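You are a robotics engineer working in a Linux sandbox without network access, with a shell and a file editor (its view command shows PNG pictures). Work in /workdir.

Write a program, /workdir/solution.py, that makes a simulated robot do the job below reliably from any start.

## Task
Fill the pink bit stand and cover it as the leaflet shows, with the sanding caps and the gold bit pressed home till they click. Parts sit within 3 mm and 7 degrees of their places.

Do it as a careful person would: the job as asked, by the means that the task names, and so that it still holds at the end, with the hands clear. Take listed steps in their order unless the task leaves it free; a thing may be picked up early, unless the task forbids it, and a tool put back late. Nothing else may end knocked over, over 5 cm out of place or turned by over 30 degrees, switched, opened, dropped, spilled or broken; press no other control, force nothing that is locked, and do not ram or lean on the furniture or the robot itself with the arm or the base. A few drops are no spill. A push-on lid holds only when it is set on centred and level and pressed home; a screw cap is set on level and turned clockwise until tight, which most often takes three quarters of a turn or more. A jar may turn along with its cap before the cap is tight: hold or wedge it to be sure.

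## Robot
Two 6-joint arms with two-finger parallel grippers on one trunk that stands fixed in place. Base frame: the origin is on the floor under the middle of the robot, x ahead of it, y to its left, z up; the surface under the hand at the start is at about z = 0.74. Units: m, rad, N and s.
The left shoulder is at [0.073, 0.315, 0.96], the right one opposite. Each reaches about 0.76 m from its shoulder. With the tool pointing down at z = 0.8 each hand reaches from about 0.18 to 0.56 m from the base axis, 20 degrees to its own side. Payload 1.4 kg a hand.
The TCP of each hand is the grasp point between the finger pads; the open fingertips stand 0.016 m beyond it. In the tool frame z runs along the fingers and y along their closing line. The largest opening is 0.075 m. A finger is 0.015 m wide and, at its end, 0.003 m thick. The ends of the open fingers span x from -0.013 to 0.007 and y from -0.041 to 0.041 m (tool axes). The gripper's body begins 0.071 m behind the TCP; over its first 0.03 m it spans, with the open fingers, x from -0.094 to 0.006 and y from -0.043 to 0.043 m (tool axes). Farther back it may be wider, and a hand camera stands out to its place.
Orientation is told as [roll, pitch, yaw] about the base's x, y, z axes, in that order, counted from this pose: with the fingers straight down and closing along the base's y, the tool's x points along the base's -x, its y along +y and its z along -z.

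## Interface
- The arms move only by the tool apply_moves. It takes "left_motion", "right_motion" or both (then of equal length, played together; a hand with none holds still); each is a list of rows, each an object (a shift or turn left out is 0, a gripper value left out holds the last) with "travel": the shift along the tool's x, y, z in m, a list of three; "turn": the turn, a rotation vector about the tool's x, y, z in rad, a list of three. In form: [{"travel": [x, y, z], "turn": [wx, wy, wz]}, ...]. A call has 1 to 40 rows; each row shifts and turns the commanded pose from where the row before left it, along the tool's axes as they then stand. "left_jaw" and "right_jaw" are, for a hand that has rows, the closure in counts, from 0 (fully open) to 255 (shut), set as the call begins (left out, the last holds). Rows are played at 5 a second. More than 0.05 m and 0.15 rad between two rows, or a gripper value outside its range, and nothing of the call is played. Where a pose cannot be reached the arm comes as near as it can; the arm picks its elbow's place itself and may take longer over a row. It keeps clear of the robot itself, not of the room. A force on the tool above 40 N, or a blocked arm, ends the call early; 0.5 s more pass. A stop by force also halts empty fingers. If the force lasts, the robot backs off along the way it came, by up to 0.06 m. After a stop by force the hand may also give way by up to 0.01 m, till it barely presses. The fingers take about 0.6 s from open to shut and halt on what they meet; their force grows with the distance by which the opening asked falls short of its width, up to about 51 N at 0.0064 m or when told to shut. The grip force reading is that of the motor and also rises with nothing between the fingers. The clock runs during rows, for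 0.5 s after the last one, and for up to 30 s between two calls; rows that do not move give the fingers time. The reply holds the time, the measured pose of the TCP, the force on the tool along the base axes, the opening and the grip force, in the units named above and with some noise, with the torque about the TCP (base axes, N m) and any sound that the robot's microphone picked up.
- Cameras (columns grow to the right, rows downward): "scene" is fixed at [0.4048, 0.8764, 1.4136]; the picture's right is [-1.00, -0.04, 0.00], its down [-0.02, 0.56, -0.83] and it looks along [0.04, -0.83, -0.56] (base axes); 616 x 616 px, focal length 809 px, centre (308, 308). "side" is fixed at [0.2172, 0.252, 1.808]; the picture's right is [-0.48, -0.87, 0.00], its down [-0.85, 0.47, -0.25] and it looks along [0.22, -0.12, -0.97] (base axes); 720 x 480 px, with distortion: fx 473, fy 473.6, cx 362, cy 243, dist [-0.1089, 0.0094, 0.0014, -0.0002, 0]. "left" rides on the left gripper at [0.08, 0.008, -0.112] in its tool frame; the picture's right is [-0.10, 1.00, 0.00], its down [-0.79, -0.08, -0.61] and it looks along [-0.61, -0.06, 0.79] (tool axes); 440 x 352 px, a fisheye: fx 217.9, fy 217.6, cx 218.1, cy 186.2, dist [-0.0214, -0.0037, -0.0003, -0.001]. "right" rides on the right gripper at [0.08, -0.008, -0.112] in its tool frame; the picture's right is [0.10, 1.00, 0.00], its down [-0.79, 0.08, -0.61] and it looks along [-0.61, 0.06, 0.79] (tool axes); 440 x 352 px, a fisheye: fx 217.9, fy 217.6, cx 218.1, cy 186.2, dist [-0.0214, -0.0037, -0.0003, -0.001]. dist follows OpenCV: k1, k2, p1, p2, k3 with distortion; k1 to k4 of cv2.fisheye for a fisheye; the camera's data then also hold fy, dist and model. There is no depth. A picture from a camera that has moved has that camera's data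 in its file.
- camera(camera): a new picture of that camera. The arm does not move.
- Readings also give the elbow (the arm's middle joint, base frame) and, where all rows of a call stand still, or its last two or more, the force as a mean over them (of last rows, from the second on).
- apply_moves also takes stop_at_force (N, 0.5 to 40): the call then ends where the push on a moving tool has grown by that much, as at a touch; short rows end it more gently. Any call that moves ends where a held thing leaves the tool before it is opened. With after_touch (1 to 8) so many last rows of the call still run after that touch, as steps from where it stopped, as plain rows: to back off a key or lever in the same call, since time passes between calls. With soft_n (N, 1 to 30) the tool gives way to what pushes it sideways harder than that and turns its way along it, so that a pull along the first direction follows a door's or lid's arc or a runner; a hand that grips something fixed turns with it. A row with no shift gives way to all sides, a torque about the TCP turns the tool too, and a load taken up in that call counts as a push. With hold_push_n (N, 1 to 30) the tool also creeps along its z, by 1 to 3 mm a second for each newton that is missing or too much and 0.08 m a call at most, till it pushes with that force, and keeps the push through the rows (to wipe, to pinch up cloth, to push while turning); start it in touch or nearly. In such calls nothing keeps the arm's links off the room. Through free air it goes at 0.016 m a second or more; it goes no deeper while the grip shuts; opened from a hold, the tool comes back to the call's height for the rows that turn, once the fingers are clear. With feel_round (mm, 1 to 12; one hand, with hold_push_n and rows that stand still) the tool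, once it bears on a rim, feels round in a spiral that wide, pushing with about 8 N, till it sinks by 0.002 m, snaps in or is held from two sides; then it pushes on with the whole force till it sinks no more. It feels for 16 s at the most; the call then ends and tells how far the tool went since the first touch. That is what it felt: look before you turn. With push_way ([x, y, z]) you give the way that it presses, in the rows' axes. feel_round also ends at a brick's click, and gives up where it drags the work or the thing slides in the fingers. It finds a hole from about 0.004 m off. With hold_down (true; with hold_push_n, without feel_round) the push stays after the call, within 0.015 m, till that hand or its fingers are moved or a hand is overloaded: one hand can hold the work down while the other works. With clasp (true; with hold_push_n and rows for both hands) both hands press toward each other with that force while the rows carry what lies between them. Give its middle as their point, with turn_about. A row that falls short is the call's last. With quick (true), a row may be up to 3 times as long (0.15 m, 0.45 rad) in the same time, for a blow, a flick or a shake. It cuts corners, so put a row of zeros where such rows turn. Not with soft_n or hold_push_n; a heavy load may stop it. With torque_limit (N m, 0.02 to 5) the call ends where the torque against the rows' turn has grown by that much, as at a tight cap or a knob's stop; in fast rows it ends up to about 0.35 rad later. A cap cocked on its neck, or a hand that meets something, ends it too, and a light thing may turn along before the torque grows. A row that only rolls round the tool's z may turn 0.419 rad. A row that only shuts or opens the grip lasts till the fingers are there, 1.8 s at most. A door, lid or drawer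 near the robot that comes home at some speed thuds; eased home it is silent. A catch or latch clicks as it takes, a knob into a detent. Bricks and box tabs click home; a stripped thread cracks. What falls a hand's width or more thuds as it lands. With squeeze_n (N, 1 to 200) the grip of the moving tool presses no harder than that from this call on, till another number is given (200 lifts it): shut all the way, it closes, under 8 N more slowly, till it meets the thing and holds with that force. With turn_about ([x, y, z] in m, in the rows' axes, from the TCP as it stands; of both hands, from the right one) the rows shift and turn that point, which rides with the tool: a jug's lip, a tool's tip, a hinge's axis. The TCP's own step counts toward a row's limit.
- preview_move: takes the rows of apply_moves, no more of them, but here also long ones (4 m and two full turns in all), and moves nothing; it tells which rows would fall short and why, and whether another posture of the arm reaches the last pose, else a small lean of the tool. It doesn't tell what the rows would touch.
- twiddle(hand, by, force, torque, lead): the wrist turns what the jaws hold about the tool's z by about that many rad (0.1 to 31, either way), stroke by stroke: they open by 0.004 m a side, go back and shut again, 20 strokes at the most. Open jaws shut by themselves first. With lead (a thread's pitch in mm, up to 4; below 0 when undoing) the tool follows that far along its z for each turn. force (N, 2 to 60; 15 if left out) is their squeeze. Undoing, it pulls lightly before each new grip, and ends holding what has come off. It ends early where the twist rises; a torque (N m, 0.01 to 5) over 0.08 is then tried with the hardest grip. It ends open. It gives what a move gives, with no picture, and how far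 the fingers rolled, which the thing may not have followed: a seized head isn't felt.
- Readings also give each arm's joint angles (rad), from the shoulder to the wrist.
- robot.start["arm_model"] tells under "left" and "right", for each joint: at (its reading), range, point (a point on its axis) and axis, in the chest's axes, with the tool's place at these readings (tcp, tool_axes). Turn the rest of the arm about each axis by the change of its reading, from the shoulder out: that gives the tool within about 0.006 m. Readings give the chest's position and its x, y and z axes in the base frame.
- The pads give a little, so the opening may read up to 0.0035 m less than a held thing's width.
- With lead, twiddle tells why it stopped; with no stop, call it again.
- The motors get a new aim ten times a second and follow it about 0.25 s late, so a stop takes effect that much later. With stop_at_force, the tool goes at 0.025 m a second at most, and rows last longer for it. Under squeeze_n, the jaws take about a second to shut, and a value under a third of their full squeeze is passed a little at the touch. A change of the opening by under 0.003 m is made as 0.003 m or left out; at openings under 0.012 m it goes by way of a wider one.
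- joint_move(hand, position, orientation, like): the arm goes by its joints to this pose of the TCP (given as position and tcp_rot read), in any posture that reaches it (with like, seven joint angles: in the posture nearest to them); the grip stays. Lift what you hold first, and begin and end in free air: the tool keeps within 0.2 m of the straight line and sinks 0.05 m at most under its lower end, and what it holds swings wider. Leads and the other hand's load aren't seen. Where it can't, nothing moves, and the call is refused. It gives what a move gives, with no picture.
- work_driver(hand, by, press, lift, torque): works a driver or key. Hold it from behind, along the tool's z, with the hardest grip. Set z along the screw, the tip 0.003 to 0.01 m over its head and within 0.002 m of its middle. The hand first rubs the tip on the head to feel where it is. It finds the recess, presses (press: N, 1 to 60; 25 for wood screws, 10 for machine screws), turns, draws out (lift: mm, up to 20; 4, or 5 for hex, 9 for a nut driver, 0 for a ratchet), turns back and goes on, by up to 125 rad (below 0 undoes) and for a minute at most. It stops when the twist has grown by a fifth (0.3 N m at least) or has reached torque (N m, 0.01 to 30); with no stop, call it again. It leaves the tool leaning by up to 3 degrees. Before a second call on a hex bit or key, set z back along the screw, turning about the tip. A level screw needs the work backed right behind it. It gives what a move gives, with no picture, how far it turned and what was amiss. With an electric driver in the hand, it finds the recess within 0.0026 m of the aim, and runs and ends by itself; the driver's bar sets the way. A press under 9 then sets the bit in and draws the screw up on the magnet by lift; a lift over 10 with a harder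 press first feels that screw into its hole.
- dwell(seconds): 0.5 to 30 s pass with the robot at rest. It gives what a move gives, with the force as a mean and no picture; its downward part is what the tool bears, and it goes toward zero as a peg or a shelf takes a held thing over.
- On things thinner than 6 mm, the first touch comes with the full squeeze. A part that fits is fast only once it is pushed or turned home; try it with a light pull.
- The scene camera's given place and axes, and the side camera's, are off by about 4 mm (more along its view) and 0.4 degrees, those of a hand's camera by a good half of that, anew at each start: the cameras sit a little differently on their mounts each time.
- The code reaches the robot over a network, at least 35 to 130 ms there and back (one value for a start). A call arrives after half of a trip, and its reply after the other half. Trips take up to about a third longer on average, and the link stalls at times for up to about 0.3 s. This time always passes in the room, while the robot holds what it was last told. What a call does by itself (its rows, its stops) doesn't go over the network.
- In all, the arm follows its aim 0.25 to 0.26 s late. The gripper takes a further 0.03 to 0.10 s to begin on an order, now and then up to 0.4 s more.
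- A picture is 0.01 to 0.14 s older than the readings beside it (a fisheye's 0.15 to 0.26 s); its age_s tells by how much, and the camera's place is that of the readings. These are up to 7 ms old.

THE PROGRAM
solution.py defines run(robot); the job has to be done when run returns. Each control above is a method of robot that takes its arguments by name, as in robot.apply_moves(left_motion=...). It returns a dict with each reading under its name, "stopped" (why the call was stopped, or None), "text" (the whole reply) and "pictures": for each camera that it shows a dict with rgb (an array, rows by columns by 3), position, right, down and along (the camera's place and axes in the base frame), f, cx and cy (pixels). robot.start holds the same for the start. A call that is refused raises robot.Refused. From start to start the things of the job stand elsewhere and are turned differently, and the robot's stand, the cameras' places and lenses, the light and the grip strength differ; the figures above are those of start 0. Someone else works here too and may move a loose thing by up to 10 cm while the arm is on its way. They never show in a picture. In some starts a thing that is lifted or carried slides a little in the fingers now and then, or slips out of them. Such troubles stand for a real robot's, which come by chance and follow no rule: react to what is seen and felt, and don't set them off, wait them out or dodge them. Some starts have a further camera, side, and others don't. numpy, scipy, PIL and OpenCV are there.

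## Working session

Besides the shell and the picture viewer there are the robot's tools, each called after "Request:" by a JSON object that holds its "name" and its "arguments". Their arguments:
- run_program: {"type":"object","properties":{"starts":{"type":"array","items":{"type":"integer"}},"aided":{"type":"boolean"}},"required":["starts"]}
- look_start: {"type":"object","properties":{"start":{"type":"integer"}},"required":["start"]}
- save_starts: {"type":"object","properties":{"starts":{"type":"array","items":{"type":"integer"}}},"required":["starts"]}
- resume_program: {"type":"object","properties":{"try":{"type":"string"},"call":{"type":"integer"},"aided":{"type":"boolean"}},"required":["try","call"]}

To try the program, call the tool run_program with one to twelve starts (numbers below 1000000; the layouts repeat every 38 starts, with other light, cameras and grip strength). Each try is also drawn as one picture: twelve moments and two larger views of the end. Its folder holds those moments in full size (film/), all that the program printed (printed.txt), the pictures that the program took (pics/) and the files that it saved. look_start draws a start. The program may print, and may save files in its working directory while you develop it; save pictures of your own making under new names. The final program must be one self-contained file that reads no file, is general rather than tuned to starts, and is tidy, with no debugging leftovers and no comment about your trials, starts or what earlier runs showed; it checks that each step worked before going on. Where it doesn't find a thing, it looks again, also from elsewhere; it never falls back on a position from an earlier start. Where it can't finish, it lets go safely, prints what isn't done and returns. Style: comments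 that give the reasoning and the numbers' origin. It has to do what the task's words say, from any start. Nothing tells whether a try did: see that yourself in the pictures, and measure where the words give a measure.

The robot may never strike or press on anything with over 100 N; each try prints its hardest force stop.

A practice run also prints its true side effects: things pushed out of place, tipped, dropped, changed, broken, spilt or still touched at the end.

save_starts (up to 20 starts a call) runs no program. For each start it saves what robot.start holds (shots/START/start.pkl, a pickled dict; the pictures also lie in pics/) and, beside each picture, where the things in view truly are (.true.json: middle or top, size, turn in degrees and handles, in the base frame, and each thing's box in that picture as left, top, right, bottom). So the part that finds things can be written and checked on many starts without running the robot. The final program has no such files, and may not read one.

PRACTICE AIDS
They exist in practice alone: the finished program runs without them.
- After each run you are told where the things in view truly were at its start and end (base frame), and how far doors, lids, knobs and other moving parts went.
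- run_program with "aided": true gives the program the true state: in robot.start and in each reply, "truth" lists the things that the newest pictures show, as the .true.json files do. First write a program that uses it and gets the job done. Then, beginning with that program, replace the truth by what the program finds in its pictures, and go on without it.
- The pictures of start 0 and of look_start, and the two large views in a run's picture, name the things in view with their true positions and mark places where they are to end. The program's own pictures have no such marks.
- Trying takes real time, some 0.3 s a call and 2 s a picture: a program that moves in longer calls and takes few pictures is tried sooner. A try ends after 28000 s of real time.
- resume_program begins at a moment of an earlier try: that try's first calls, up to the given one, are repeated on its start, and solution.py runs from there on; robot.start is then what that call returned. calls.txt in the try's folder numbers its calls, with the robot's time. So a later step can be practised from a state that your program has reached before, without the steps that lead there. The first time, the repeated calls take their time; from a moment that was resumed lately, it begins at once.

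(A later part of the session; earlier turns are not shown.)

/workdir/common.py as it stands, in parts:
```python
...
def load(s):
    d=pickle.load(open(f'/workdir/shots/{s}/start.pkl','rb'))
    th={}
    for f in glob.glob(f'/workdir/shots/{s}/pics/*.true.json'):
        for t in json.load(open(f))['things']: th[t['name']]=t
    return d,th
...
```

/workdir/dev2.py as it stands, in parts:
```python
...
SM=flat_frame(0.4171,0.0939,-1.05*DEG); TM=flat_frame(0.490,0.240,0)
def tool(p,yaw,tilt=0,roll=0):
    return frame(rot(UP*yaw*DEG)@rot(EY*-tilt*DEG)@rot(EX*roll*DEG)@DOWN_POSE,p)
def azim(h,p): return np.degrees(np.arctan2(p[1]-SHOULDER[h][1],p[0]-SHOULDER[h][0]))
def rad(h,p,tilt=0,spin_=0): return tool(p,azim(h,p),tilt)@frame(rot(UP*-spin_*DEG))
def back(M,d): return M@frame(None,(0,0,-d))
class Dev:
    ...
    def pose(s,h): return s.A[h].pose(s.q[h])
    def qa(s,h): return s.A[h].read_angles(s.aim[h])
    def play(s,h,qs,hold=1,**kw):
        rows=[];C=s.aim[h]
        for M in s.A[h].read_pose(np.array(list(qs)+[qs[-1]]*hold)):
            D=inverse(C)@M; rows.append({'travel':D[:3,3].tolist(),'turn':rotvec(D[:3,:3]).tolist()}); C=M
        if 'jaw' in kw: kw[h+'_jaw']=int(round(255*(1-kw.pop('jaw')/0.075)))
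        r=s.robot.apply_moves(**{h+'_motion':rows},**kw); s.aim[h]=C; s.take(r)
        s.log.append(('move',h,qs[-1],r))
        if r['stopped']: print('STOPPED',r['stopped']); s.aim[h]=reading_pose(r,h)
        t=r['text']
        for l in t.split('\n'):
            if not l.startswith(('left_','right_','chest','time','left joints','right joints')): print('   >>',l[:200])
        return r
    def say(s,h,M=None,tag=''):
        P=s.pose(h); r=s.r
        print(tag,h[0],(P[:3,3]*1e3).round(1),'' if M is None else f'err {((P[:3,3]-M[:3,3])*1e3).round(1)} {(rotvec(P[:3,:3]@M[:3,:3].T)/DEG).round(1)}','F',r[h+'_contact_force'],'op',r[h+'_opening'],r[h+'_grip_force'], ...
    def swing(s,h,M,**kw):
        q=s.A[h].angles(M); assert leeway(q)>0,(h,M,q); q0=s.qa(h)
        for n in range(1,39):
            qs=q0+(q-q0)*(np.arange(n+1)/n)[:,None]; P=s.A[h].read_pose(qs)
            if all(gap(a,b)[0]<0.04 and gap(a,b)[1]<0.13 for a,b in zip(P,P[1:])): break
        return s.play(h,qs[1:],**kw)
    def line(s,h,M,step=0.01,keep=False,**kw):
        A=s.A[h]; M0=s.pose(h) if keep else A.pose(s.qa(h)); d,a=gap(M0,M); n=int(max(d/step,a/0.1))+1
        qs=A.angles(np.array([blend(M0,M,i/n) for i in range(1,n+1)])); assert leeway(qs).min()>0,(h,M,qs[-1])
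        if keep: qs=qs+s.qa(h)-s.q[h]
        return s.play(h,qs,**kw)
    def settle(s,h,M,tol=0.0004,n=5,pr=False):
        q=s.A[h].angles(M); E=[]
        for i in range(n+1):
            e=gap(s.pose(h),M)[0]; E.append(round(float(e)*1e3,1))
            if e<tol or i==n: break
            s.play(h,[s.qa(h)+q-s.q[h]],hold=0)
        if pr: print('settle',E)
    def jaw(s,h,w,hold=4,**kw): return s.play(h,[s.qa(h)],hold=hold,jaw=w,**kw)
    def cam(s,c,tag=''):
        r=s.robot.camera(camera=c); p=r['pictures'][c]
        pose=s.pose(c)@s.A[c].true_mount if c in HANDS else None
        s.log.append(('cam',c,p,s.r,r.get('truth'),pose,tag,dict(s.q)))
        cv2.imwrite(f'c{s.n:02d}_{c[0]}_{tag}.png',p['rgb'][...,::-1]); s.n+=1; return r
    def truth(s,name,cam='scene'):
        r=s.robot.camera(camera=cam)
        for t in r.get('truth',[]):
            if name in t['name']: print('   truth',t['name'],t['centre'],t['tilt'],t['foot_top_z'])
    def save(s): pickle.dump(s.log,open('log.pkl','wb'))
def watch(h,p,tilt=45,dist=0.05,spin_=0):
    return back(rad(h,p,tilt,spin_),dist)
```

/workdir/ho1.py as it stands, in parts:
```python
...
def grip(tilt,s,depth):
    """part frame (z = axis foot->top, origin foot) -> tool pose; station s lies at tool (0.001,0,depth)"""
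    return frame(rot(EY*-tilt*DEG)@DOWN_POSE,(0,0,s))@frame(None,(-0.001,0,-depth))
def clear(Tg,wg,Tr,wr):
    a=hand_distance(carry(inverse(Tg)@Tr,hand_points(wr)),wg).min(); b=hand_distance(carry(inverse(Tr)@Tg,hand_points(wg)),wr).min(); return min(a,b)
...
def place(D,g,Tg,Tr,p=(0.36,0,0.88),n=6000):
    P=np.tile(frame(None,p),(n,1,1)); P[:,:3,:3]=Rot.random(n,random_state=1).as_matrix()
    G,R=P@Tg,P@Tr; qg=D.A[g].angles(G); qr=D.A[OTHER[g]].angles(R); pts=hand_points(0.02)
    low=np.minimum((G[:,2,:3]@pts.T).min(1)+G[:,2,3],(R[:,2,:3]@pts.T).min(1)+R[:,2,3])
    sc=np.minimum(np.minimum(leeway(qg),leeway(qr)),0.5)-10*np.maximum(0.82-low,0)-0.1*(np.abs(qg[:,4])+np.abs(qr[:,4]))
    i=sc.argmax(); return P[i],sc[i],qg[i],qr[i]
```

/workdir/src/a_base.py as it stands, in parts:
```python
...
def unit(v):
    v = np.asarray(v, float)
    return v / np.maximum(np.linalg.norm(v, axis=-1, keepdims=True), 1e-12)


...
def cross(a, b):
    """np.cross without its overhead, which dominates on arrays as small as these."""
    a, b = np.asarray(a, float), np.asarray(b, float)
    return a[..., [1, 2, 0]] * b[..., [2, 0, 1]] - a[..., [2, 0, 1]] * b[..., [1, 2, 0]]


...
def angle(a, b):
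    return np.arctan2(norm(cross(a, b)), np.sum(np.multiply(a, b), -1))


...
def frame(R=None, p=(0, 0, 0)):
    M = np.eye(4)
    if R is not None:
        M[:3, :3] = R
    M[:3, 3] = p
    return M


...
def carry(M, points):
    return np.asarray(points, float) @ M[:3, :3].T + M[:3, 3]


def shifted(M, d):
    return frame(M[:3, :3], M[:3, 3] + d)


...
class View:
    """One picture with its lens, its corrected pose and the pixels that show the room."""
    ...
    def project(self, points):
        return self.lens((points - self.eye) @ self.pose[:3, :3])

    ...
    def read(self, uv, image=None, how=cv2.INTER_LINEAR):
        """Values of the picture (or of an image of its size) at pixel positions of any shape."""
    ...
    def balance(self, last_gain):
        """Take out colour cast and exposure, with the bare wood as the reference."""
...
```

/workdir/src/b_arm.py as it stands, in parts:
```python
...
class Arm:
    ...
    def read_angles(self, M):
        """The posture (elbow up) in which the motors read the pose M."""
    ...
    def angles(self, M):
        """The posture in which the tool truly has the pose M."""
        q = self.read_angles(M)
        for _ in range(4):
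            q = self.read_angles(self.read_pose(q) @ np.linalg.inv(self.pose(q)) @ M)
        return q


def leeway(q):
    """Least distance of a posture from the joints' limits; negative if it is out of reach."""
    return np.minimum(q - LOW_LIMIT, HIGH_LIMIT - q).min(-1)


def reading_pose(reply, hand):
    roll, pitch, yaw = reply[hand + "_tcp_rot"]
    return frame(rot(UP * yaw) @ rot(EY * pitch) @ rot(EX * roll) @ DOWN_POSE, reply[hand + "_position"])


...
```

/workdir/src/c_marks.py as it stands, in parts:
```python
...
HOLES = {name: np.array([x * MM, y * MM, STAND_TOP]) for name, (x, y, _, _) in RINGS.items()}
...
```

View /workdir/view/a.png

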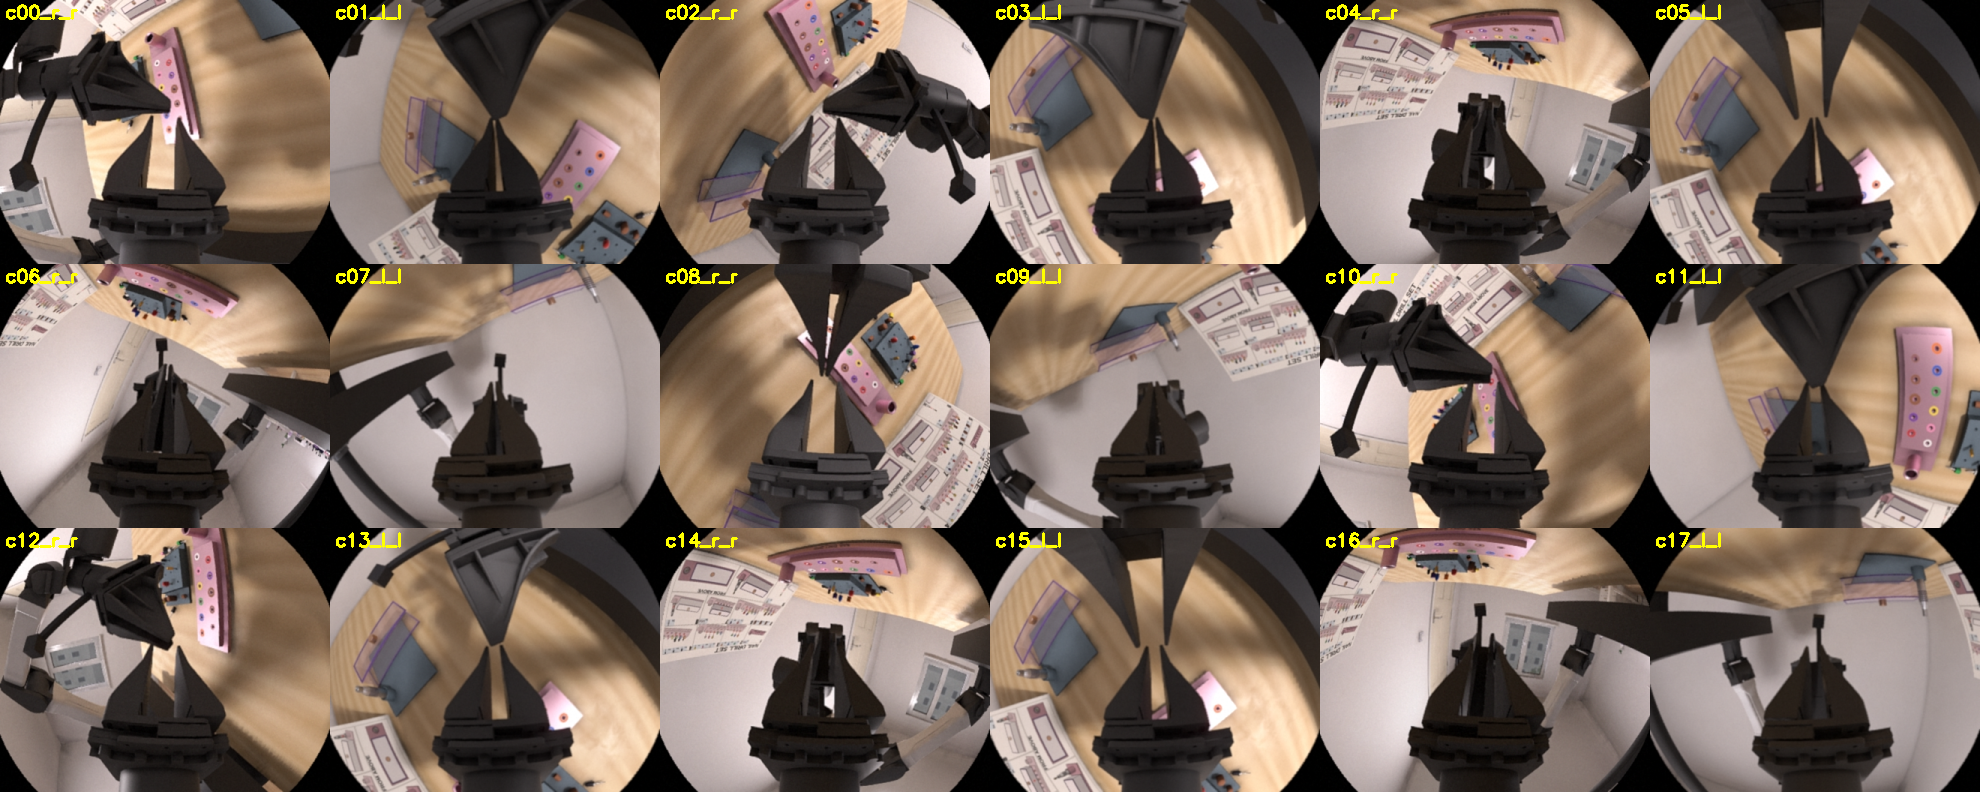

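```bash
cd /workdir && python3 - <<'EOF'
s=open('dev2.py').read()
s=s.replace("""        q=s.A[h].angles(M); E=[]
""","        E=[]\n").replace("s.play(h,[s.qa(h)+q-s.q[h]],hold=0)","s.play(h,[s.A[h].read_angles(shifted(s.aim[h],0.8*(M[:3,3]-s.pose(h)[:3,3])))],hold=0)").replace("tol=0.0004","tol=0.0006")
s=s.replace("""        if r['stopped']:""","""        if 'out of reach' in r['text']: s.aim[h]=reading_pose(r,h)
        if r['stopped']:""")
s=s.replace("""            if name in t['name']: print('   truth',t['name'],t['centre'],t['tilt'],t['foot_top_z'])""","""            if name in t['name']: print('   truth',t['name'],t['centre'],t['tilt'],t['foot_top_z']); return np.array(t['centre'])""")
open('dev2.py','w').write(s)
EOF
cat > solution.py <<'EOF'
import sys; sys.path.insert(0,'/workdir')
from ho1 import *
def run(robot):
    D=Dev(robot); g='left'; h='right'
    try:
        D.swing(h,rad(h,[0.3,-0.25,0.95],20),jaw=0.024)
        a=np.array([np.cos(-46*DEG),np.sin(-46*DEG),-0.07]); c=np.array([0.383,0.268,0.7465])
        G=tool(c-a*0.0095,-46,30)@frame(None,(-0.003,0,-0.012))
        D.swing(g,shifted(G,UP*0.07),jaw=0.016); D.line(g,shifted(G,UP*0.02)); D.cam(g,'pre'); D.line(g,G); D.settle(g,G,pr=True); D.cam(g,'at')
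        D.jaw(g,0,hold=7,squeeze_n=15); D.say(g,G); D.cam(g,'shut'); D.line(g,shifted(G,UP*0.08)); D.say(g); D.cam(g,'up'); D.truth('medium man',g)
        Tg=frame(rot(EY*-124*DEG)@DOWN_POSE,(0,0,0.012))@frame(None,(-0.003,0,-0.012)); Tr=frame(rot(UP*0*DEG))@grip(20,0.037,0.006)
        P,sc,qg,qr=place(D,g,Tg,Tr); G,R=P@Tg,P@Tr
        D.swing(g,G); D.settle(g,G); print('expect',carry(P,[0,0,.0215])*1e3); t=D.truth('medium man',g); D.swing(h,back(R,0.05)); D.cam(h,'pre'); D.cam(g,'pre')
        D.line(h,R); D.settle(h,R); D.cam(h,'at'); D.cam(g,'at'); D.jaw(h,0,hold=7,squeeze_n=15); D.say(h,R); D.say(g,G); D.cam(h,'shut'); D.cam(g,'shut')
        D.jaw(g,0.014); D.say(h,R); D.line(g,back(G,0.05)); D.cam(h,'got'); D.cam(g,'got'); D.truth('medium man',h)
        D.swing(g,rad(g,[0.35,0.3,0.92],20))
        hole=carry(SM,HOLES['medium mandrel'])+[0.0008,0,0]; I=frame(rot(UP*azim(h,hole)*DEG),hole)@grip(20,0.037,0.006)
        D.swing(h,shifted(I,UP*0.04)); D.line(h,shifted(I,UP*0.003)); D.settle(h,shifted(I,UP*0.003)); D.cam(h,'over'); print(hole*1e3); t=D.truth('medium man',h)
        I=shifted(I,np.r_[(hole-t)[:2],0]); D.line(h,shifted(I,UP*0.003)); D.settle(h,shifted(I,UP*0.003)); D.cam(h,'over'); D.truth('medium man',h)
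        for dz in (-0.003,-0.008,-0.013,-0.016):
            D.line(h,shifted(I,UP*dz),step=0.003); D.say(h,shifted(I,UP*dz))
        D.cam(h,'in'); D.truth('medium man',h); D.jaw(h,0.024); D.line(h,shifted(I,UP*0.04)); D.cam(h,'done'); m=D.truth('medium man',h)
        D.swing(h,watch(h,m+[0,0,0.03],50,0.11))
        G=rad(g,[0.422,0.280,0.746+0.013],12)@frame(None,(-0.001,0,-0.010))
        D.swing(g,shifted(G,UP*0.07),jaw=0.024); D.line(g,G); D.settle(g,G); D.cam(g,'capat'); D.jaw(g,0,hold=7,squeeze_n=8); D.say(g,G); D.line(g,shifted(G,UP*0.08)); D.say(g); D.cam(g,'capup')
        I=rad(g,[m[0],m[1],0.789+0.013],12)@frame(None,(-0.001,0,-0.010))
        D.swing(g,shifted(I,UP*0.03)); D.line(g,shifted(I,UP*0.004)); D.settle(g,shifted(I,UP*0.004)); D.cam(g,'capover'); D.cam(h,'capover'); D.truth('medium sand',g); print(len(D.log))
    finally: D.save()
EOF
```

```text
(no output)
```

Request:
{"name": "run_program", "arguments": {"starts": [0], "aided": true}}

```text
start 0: the program crashed; ended at 44 s after 42 calls; force stops 0; side effects: none; picture: runs/012_start0/film.png
truly, at the start (base frame, m): bit stand middle [0.443, 0.093, 0.765], turned -1.0 degrees; orange polisher middle [0.497, 0.296, 0.767], turned -113.0 degrees; blue polisher middle [0.522, 0.288, 0.769], turned -90.0 degrees; green polisher middle [0.561, 0.182, 0.746], turned 166.0 degrees; yellow polisher middle [0.427, 0.305, 0.747], turned -155.0 degrees; pink polisher middle [0.573, 0.3, 0.746], turned 165.0 degrees; white polisher middle [0.563, 0.233, 0.746], turned -2.0 degrees; small mandrel middle [0.522, 0.224, 0.765], turned -90.0 degrees; medium mandrel middle [0.383, 0.268, 0.746], turned -136.0 degrees; large mandrel middle [0.561, 0.27, 0.75], turned 101.0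 degrees; purple brush bit middle [0.522, 0.256, 0.767], turned -90.0 degrees; red felt bit middle [0.458, 0.224, 0.766], turned -90.0 degrees; drill handpiece middle [0.576, -0.154, 0.799], turned -90.0 degrees; clear dust cover middle [0.517, -0.259, 0.783], turned -169.0 degrees; small sanding cap middle [0.422, 0.19, 0.751], turned 180.0 degrees; medium sanding cap middle [0.422, 0.28, 0.755], turned -90.0 degrees
truly, at the end (base frame, m): bit stand middle [0.443, 0.093, 0.765], turned -1.0 degrees; orange polisher middle [0.497, 0.296, 0.767], turned -113.0 degrees; blue polisher middle [0.522, 0.288, 0.769], turned -90.0 degrees; green polisher middle [0.561, 0.182, 0.746], turned 166.0 degrees; yellow polisher middle [0.427, 0.305, 0.747], turned -155.0 degrees; pink polisher middle [0.573, 0.3, 0.746], turned 165.0 degrees; white polisher middle [0.563, 0.233, 0.746], turned -2.0 degrees; small mandrel middle [0.522, 0.224, 0.765], turned -90.0 degrees; medium mandrel middle [0.247, 0.034, 0.746], turned 81.0 degrees; large mandrel middle [0.561, 0.27, 0.75], turned 101.0 degrees; purple brush bit middle [0.522, 0.256, 0.767], turned -90.0 degrees; red felt bit middle [0.458, 0.224, 0.766], turned -90.0 degrees; drill handpiece middle [0.576, -0.154, 0.799], turned -90.0 degrees; clear dust cover middle [0.517, -0.259, 0.783], turned -169.0 degrees; small sanding cap middle [0.422, 0.19, 0.751], turned 180.0 degrees; medium sanding cap middle [0.422, 0.28, 0.755], turned -90.0 degrees
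0] op 0.0013 15.8 t 28.7
   >> heard: thud
 r [371.2 -36.4 898.5] err [ 0.4  0.4 -0.9] [-0.   0.1 -0. ] F [-4.1, -0.7, -0.8] op 0.0165 18.4 t 31.2
   truth medium mandrel [0.247, 0.034, 0.746] 94 [0.737, 0.756]
STOPPED stopped in row 4 (right hand): the held thing left the tool; the commanded pose is now the measured one
   >> stopped in row 4 (right hand): the held thing left the tool; the commanded pose is now the measured one
   >> right hand out of reach, approached as far as the arm can: row 15 (row 15: the arm would meet the other arm; short by 0.006 m and 0.105 rad)
   >> right hand out of reach, approached as far as the arm can: row 1 (row 1: the arm would meet the other arm; short by 0.008 m and 0.017 rad)
   >> right hand out of reach, approached as far as the arm can: row 1 (row 1: the arm would meet the other arm; short by 0.03 m and 0.0 rad)
   >> right hand out of reach, approached as far as the arm can: row 1 (row 1: the arm would meet the other arm; short by 0.031 m and 0.0 rad)
   >> right hand out of reach, approached as far as the arm can: row 1 (row 1: the arm would meet the other arm; short by 0.03 m and 0.0 rad)
   >> right hand out of reach, approached as far as the arm can: row 1 (row 1: the arm would meet the other arm; short by 0.03 m and 0.0 rad)
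   >> right hand out of reach, approached as far as the arm can: row 1 (row 1: the arm would meet the other arm; short by 0.03 m and 0.0 rad)
[387.61  78.45 760.  ]
   truth medium mandrel [0.247, 0.034, 0.746] 94 [0.737, 0.756]
Traceback (most recent call last):
  File "solution.py", line 19, in run
    I=shifted(I,np.r_[(hole-t)[:2],0]); D.line(h,shifted(I,UP*0.003)); D.settle(h,shifted(I,UP*0.003)); D.cam(h,'over'); D.truth('medium man',h)
                                        ~~~~~~^^^^^^^^^^^^^^^^^^^^^^^
  File "/workdir/dev2.py", line 48, in line
    qs=A.angles(np.array([blend(M0,M,i/n) for i in range(1,n+1)])); assert leeway(qs).min()>0,(h,M,qs[-1])
                                                                           ^^^^^^^^^^^^^^^^^^
AssertionError: ('right', array([[-0.62, -0.76,  0.22,  0.53],
       [-0.71,  0.65,  0.26,  0.12],
       [-0.34,  0.  , -0.94,  0.81],
       [ 0.  ,  0.  ,  0.  ,  1.  ]]), array([ 0.71,  1.43, -1.33,  1.2 ,  0.03, -0.1 ]))
```

```bash
cd /workdir && cat > crop.py <<'EOF'
import sys,cv2,numpy as np
# usage: crop.py out scale cols x0,y0,x1,y1 files...
out,sc,cols=sys.argv[1],float(sys.argv[2]),int(sys.argv[3]); x0,y0,x1,y1=map(int,sys.argv[4].split(',')); ims=[]
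for f in sys.argv[5:]:
    im=cv2.imread(f)[y0:y1,x0:x1]; im=(255*(im/255.)**0.75).astype(np.uint8); im=cv2.resize(im,None,fx=sc,fy=sc,interpolation=cv2.INTER_CUBIC)
    cv2.putText(im,f.split('/')[-1][:-4],(5,16),0,0.5,(0,255,255),1); ims.append(im)
while len(ims)%cols: ims.append(ims[0]*0)
cv2.imwrite(out,np.vstack([np.hstack(ims[i:i+cols]) for i in range(0,len(ims),cols)]))
EOF
cd runs/012_start0 && python3 ../../crop.py ../../view/a.png 2.4 7 170,95,280,205 c*.png; cat printed.txt | head -30; tail -3 calls.txt
```

```text
settle [0.5]
 l [373.8 277.6 759.1] err [-0.2  0.4  0.1] [0.  0.1 0. ] F [-0.5, -1.1, 0.1] op 0.0013 15.9 t 10.8
 l [374.  277.4 837.9]  F [1.0, 0.0, -2.8] op 0.0013 15.7 t 13.4
   truth medium mandrel [0.383, 0.268, 0.825] 94 [0.815, 0.834]
expect [365.75 -18.53 889.27]
   truth medium mandrel [0.369, -0.02, 0.888] 67 [0.873, 0.903]
 r [370.6 -36.8 898.4] err [-0.2 -0.  -1. ] [ 0.   0.1 -0.2] F [-2.1, -1.7, -0.4] op 0.0112 10.3 t 28.7
 l [355.3  -3.9 891.9] err [ 0.2  0.5 -0.4] [ 0.1 -0.2 -0.1] F [0.6, -1.4, -1.0] op 0.0013 15.8 t 28.7
   >> heard: thud
 r [371.2 -36.4 898.5] err [ 0.4  0.4 -0.9] [-0.   0.1 -0. ] F [-4.1, -0.7, -0.8] op 0.0165 18.4 t 31.2
   truth medium mandrel [0.247, 0.034, 0.746] 94 [0.737, 0.756]
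STOPPED stopped in row 4 (right hand): the held thing left the tool; the commanded pose is now the measured one
   >> stopped in row 4 (right hand): the held thing left the tool; the commanded pose is now the measured one
   >> right hand out of reach, approached as far as the arm can: row 15 (row 15: the arm would meet the other arm; short by 0.006 m and 0.105 rad)
   >> right hand out of reach, approached as far as the arm can: row 1 (row 1: the arm would meet the other arm; short by 0.008 m and 0.017 rad)
   >> right hand out of reach, approached as far as the arm can: row 1 (row 1: the arm would meet the other arm; short by 0.03 m and 0.0 rad)
   >> right hand out of reach, approached as far as the arm can: row 1 (row 1: the arm would meet the other arm; short by 0.031 m and 0.0 rad)
   >> right hand out of reach, approached as far as the arm can: row 1 (row 1: the arm would meet the other arm; short by 0.03 m and 0.0 rad)
   >> right hand out of reach, approached as far as the arm can: row 1 (row 1: the arm would meet the other arm; short by 0.03 m and 0.0 rad)
   >> right hand out of reach, approached as far as the arm can: row 1 (row 1: the arm would meet the other arm; short by 0.03 m and 0.0 rad)
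[387.61  78.45 760.  ]
   truth medium mandrel [0.247, 0.034, 0.746] 94 [0.737, 0.756]
Traceback (most recent call last):
  File "solution.py", line 19, in run
    I=shifted(I,np.r_[(hole-t)[:2],0]); D.line(h,shifted(I,UP*0.003)); D.settle(h,shifted(I,UP*0.003)); D.cam(h,'over'); D.truth('medium man',h)
                                        ~~~~~~^^^^^^^^^^^^^^^^^^^^^^^
40 43.4 s apply_moves
41 43.4 s camera
42 43.5 s camera
```

View /workdir/view/a.png

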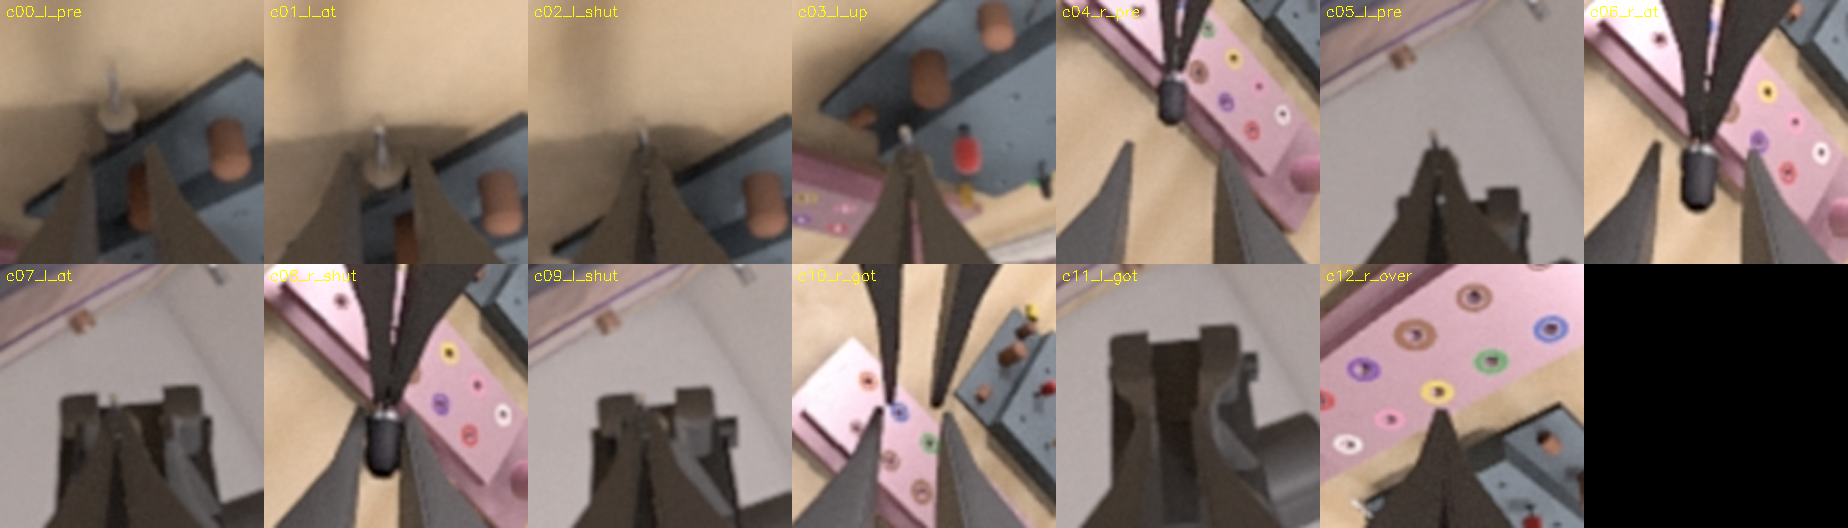

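```bash
cd /workdir && cat > solution.py <<'EOF'
import sys; sys.path.insert(0,'/workdir')
from ho1 import *
def run(robot):
    D=Dev(robot); g='left'; h='right'
    try:
        def aimcam(h,p,dirn,dist):
            # tool pose with vertical-ish tool whose camera is at p-dirn*dist
            pass
        W=np.array([0.36,0.02,0.90])
        items=[('blue',.522,.288,.785),('purple',.522,.256,.783),('smallm',.522,.224,.780),('red',.458,.224,.781),('gold',.490,.192,.780),('orange',.497,.296,.782),('lcap',.422,.240,.764),('mcap',.422,.280,.760)]
        R=rad(h,W+[0,0,0.0],75); R=shifted(R,W-carry(R,np.array([0.075,0,-0.052])))
        D.swing(h,R,jaw=0.075)
        for n,x,y,z in items:
            G=rad(g,[x,y,z],12)@frame(None,(-0.001,0,-0.012))
            D.swing(g,shifted(G,UP*0.09),jaw=0.026); D.line(g,G); D.settle(g,G,n=2); D.jaw(g,0,hold=6,squeeze_n=8); print(n,D.r['left_opening'],D.r['left_grip_force']); D.line(g,shifted(G,UP*0.09))
            S=tool(W+UP*0.012,-50,35)@frame(None,(-0.001,0,-0.012))
            D.swing(g,shifted(S,[0.0,0.06,0.03])); D.line(g,S); D.cam(h,n); D.cam(g,n); D.line(g,shifted(S,[0.0,0.06,0.03]))
            D.swing(g,shifted(G,UP*0.06)); D.line(g,shifted(G,UP*0.02)); D.settle(g,shifted(G,UP*0.02),n=2); D.line(g,G); D.jaw(g,0.026); D.line(g,shifted(G,UP*0.09))
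    finally: D.save()
EOF
python3 - <<'EOF'
from ho1 import *
D=type('D',(),{})(); A={h:Arm(h) for h in HANDS}
W=np.array([0.36,0.02,0.90]); h='right'
for t in (45,60,75):
  for off in ([0.075,0,-0.052],[0.06,0.03,-0.055],[0.06,-0.04,-0.055]):
    R=rad(h,W,t); R=shifted(R,W-carry(R,np.array(off)))
    for yaw in(-90,-50,-20):
        S=tool(W+UP*0.012,yaw,35)@frame(None,(-0.001,0,-0.012))
        print(t,off,yaw,leeway(A[h].angles(R)).round(2),leeway(A['left'].angles(S)).round(2),round(clear(S,0.012,R,0.075)*1e3))
EOF
```

```text
45 [0.075, 0, -0.052] -90 1.16 0.83 -23
45 [0.075, 0, -0.052] -50 1.16 1.1 -24
45 [0.075, 0, -0.052] -20 1.16 1.05 -20
45 [0.06, 0.03, -0.055] -90 1.23 0.83 -18
45 [0.06, 0.03, -0.055] -50 1.23 1.1 -26
45 [0.06, 0.03, -0.055] -20 1.23 1.05 -28
45 [0.06, -0.04, -0.055] -90 1.09 0.83 -23
45 [0.06, -0.04, -0.055] -50 1.09 1.1 -20
45 [0.06, -0.04, -0.055] -20 1.09 1.05 -30
60 [0.075, 0, -0.052] -90 1.13 0.83 -31
60 [0.075, 0, -0.052] -50 1.13 1.1 -25
60 [0.075, 0, -0.052] -20 1.13 1.05 -23
60 [0.06, 0.03, -0.055] -90 1.08 0.83 -25
60 [0.06, 0.03, -0.055] -50 1.08 1.1 -22
60 [0.06, 0.03, -0.055] -20 1.08 1.05 -20
60 [0.06, -0.04, -0.055] -90 1.08 0.83 -24
60 [0.06, -0.04, -0.055] -50 1.08 1.1 -23
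60 [0.06, -0.04, -0.055] -20 1.08 1.05 -24
75 [0.075, 0, -0.052] -90 0.85 0.83 -27
75 [0.075, 0, -0.052] -50 0.85 1.1 -23
75 [0.075, 0, -0.052] -20 0.85 1.05 -23
75 [0.06, 0.03, -0.055] -90 0.82 0.83 -23
75 [0.06, 0.03, -0.055] -50 0.82 1.1 -27
75 [0.06, 0.03, -0.055] -20 0.82 1.05 -19
75 [0.06, -0.04, -0.055] -90 0.83 0.83 -24
75 [0.06, -0.04, -0.055] -50 0.83 1.1 -24
75 [0.06, -0.04, -0.055] -20 0.83 1.05 -22
```

```bash
cd /workdir && cat > solution.py <<'EOF'
import sys; sys.path.insert(0,'/workdir')
from ho1 import *
def run(robot):
    D=Dev(robot); g='left'; h='right'
    def camat(h,c,yaw,tilt):
        M=tool([0,0,0],yaw,tilt); return shifted(M,np.array(c)-carry(M,D.A[h].true_mount[:3,3]))
    try:
        D.swing(h,rad(h,[0.3,-0.3,0.95],20))
        D.swing(g,camat(g,[0.33,0.27,0.86],0,65))
        for c,yaw,tilt in (([.33,.27,.79],0,65),([.365,.26,.785],0,70),([.365,.20,.785],-10,70),([.40,.22,.812],-10,60),([.44,.20,.812],-15,60),([.465,.235,.815],-10,60),([.46,.29,.815],0,60),([.465,.33,.815],-30,60),([.50,.35,.815],-60,55),([.53,.355,.81],-75,50),([.43,.35,.79],-60,60)):
            M=camat(g,c,yaw,tilt)
            if leeway(D.A[g].angles(M))<0.02: print('skip',c); continue
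            D.line(g,shifted(M,UP*max(0,0.818-c[2])),step=0.02); D.line(g,M); D.cam(g,'near'); D.line(g,shifted(M,UP*max(0,0.818-c[2])))
        D.line(g,shifted(D.pose(g),UP*0.08)); D.swing(g,rad(g,[0.3,0.35,0.95],20))
        for p,tilt,dist,sp in (([.576,-.154,.83],35,.07,0),([.576,-.154,.85],60,.05,0),([.576,-.154,.80],70,.09,0),([.517,-.259,.82],10,.08,0),([.517,-.259,.82],35,.08,0),([.50,-.259,.82],0,.08,80),([.50,-.259,.82],0,.08,-80),([.517,-.259,.80],60,.14,0),([.43,.09,.78],50,.09,0),([.542,.092,.80],50,.05,0)):
            M=watch(h,p,tilt,dist,sp)
            if leeway(D.A[h].angles(M))<0.02: print('skip',p); continue
            D.swing(h,shifted(D.pose(h),[-0.05,0,0.04])); D.swing(h,M); D.cam(h,'far')
    finally: D.save()
EOF
```

```text
(no output)
```

Request:
{"name": "run_program", "arguments": {"starts": [0], "aided": true}}

```text
start 0: the program ran to its end; ended at 93 s after 78 calls; force stops 0; side effects: none; picture: runs/013_start0/film.png
truly, at the start (base frame, m): bit stand middle [0.443, 0.093, 0.765], turned -1.0 degrees; orange polisher middle [0.497, 0.296, 0.767], turned -113.0 degrees; blue polisher middle [0.522, 0.288, 0.769], turned -90.0 degrees; green polisher middle [0.561, 0.182, 0.746], turned 166.0 degrees; yellow polisher middle [0.427, 0.305, 0.747], turned -155.0 degrees; pink polisher middle [0.573, 0.3, 0.746], turned 165.0 degrees; white polisher middle [0.563, 0.233, 0.746], turned -2.0 degrees; small mandrel middle [0.522, 0.224, 0.765], turned -90.0 degrees; medium mandrel middle [0.383, 0.268, 0.746], turned -136.0 degrees; large mandrel middle [0.561, 0.27, 0.75], turned 101.0 degrees; purple brush bit middle [0.522, 0.256, 0.767], turned -90.0 degrees; red felt bit middle [0.458, 0.224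, 0.766], turned -90.0 degrees; drill handpiece middle [0.576, -0.154, 0.799], turned -90.0 degrees; clear dust cover middle [0.517, -0.259, 0.783], turned -169.0 degrees; small sanding cap middle [0.422, 0.19, 0.751], turned 180.0 degrees; medium sanding cap middle [0.422, 0.28, 0.755], turned -90.0 degrees
truly, at the end (base frame, m): bit stand middle [0.443, 0.093, 0.765], turned -1.0 degrees; orange polisher middle [0.497, 0.296, 0.767], turned -113.0 degrees; blue polisher middle [0.522, 0.288, 0.769], turned -90.0 degrees; green polisher middle [0.561, 0.182, 0.746], turned 166.0 degrees; yellow polisher middle [0.427, 0.305, 0.747], turned -155.0 degrees; pink polisher middle [0.573, 0.3, 0.746], turned 165.0 degrees; white polisher middle [0.563, 0.233, 0.746], turned -2.0 degrees; small mandrel middle [0.522, 0.224, 0.765], turned -90.0 degrees; medium mandrel middle [0.383, 0.268, 0.746], turned -136.0 degrees; large mandrel middle [0.561, 0.27, 0.75], turned 101.0 degrees; purple brush bit middle [0.522, 0.256, 0.767], turned -90.0 degrees; red felt bit middle [0.458, 0.224, 0.766], turned -90.0 degrees; drill handpiece middle [0.576, -0.154, 0.799], turned -90.0 degrees; clear dust cover middle [0.517, -0.259, 0.783], turned -169.0 degrees; small sanding cap middle [0.422, 0.19, 0.751], turned 180.0 degrees; medium sanding cap middle [0.422, 0.28, 0.755], turned -90.0 degrees
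```

```bash
cd /workdir/runs/013_start0 && python3 ../../crop.py ../../view/a.png 1.7 3 50,0,390,170 c*near.png
```

```text
(no output)
```

View /workdir/view/a.png

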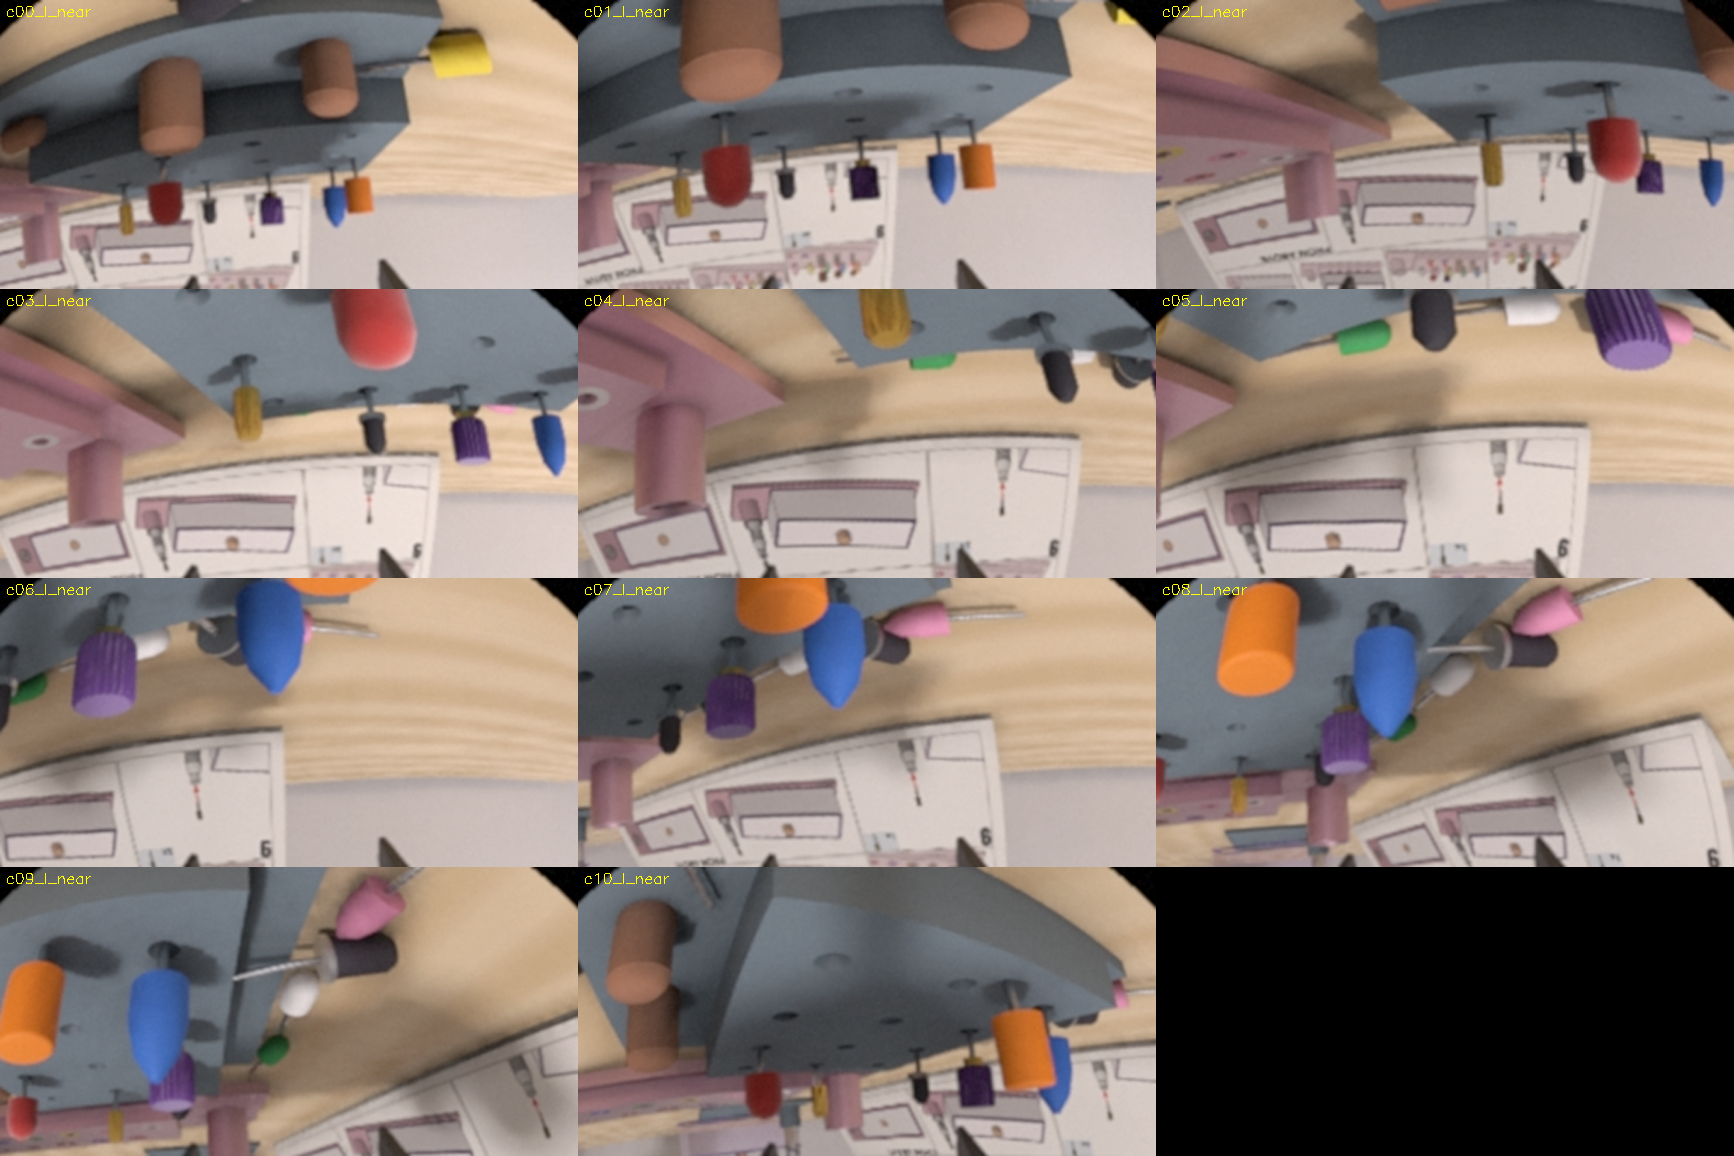

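```bash
cd /workdir && cat > prof.py <<'EOF'
from dev2 import *
import cal6
L=[e for e in pickle.load(open('runs/013_start0/log.pkl','rb')) if e[0]=='cam']
def view(i):
    e=L[i]; v=View(e[1],e[2]); v.pose=e[5]; v.balance(np.ones(3)); v.free[150:]=0
    return v
def side(i,foot,axis,res=0.125e-3,lo=0.010,hi=0.052):
    v=view(i); a=unit(axis); foot=np.array(foot); u=unit(cross(a,v.eye-foot))
    s=np.arange(hi,lo,-res); r=np.arange(-0.012,0.012,res)
    P=foot+s[:,None,None]*a+r[None,:,None]*u
    im=v.read(v.project(P),how=cv2.INTER_CUBIC); im=(255*np.clip(im/255,0,1)**0.65).astype(np.uint8)[...,::-1].copy()
    for k in range(-10,55,5):
        y=int((hi-k*1e-3)/res); x=int((k*1e-3+0.012)/res)
        if 0<=y<im.shape[0]: im[y,::5]=(0,255,0); cv2.putText(im,str(k),(0,y),0,0.35,(0,255,255))
        if 0<=x<im.shape[1]: im[::5,x]=(0,255,0)
    cv2.putText(im,'%d el%.0f'%(i,90-angle(a,v.eye-foot-a*0.035)/DEG),(60,12),0,0.4,(0,255,255))
    return im
z=0.746; T=[(1,(.458,.224,z)),(2,(.458,.224,z)),(3,(.490,.192,z)),(2,(.490,.192,z)),(4,(.522,.224,z)),(3,(.522,.224,z)),(1,(.522,.224,z)),(3,(.522,.256,z)),(1,(.522,.256,z)),(3,(.522,.288,z)),(1,(.522,.288,z)),(10,(.497,.296,z))]
ims=[side(i,p,UP) for i,p in T]
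ims+=[side(0,(.422,.240,z),UP,lo=-0.006,hi=0.036),side(0,(.422,.280,z),UP,lo=-0.006,hi=0.036)]
for i,c,yaw,tilt,l in((9,(.561,.27,.75),11,100,.048),(8,(.561,.27,.75),11,100,.048),(7,(.573,.3,.746),255,90,.047),(5,(.561,.182,.746),76,90,.042),(5,(.563,.233,.746),88,90,.042),(0,(.427,.305,.747),115,93,.042)):
    a=np.array([np.sin(tilt*DEG)*np.cos(yaw*DEG),np.sin(tilt*DEG)*np.sin(yaw*DEG),np.cos(tilt*DEG)]); ims.append(side(i,np.array(c)-a*l/2,a))
H=min(i.shape[0] for i in ims); ims=[i[:H] for i in ims]
cv2.imwrite('view/a.png',np.vstack([np.hstack(ims[:10]),np.hstack(ims[10:])]))
EOF
python3 prof.py; cd runs/013_start0 && python3 ../../crop.py ../../view/b.png 1.3 4 50,0,390,230 c*far.png
```

```text
(no output)
```

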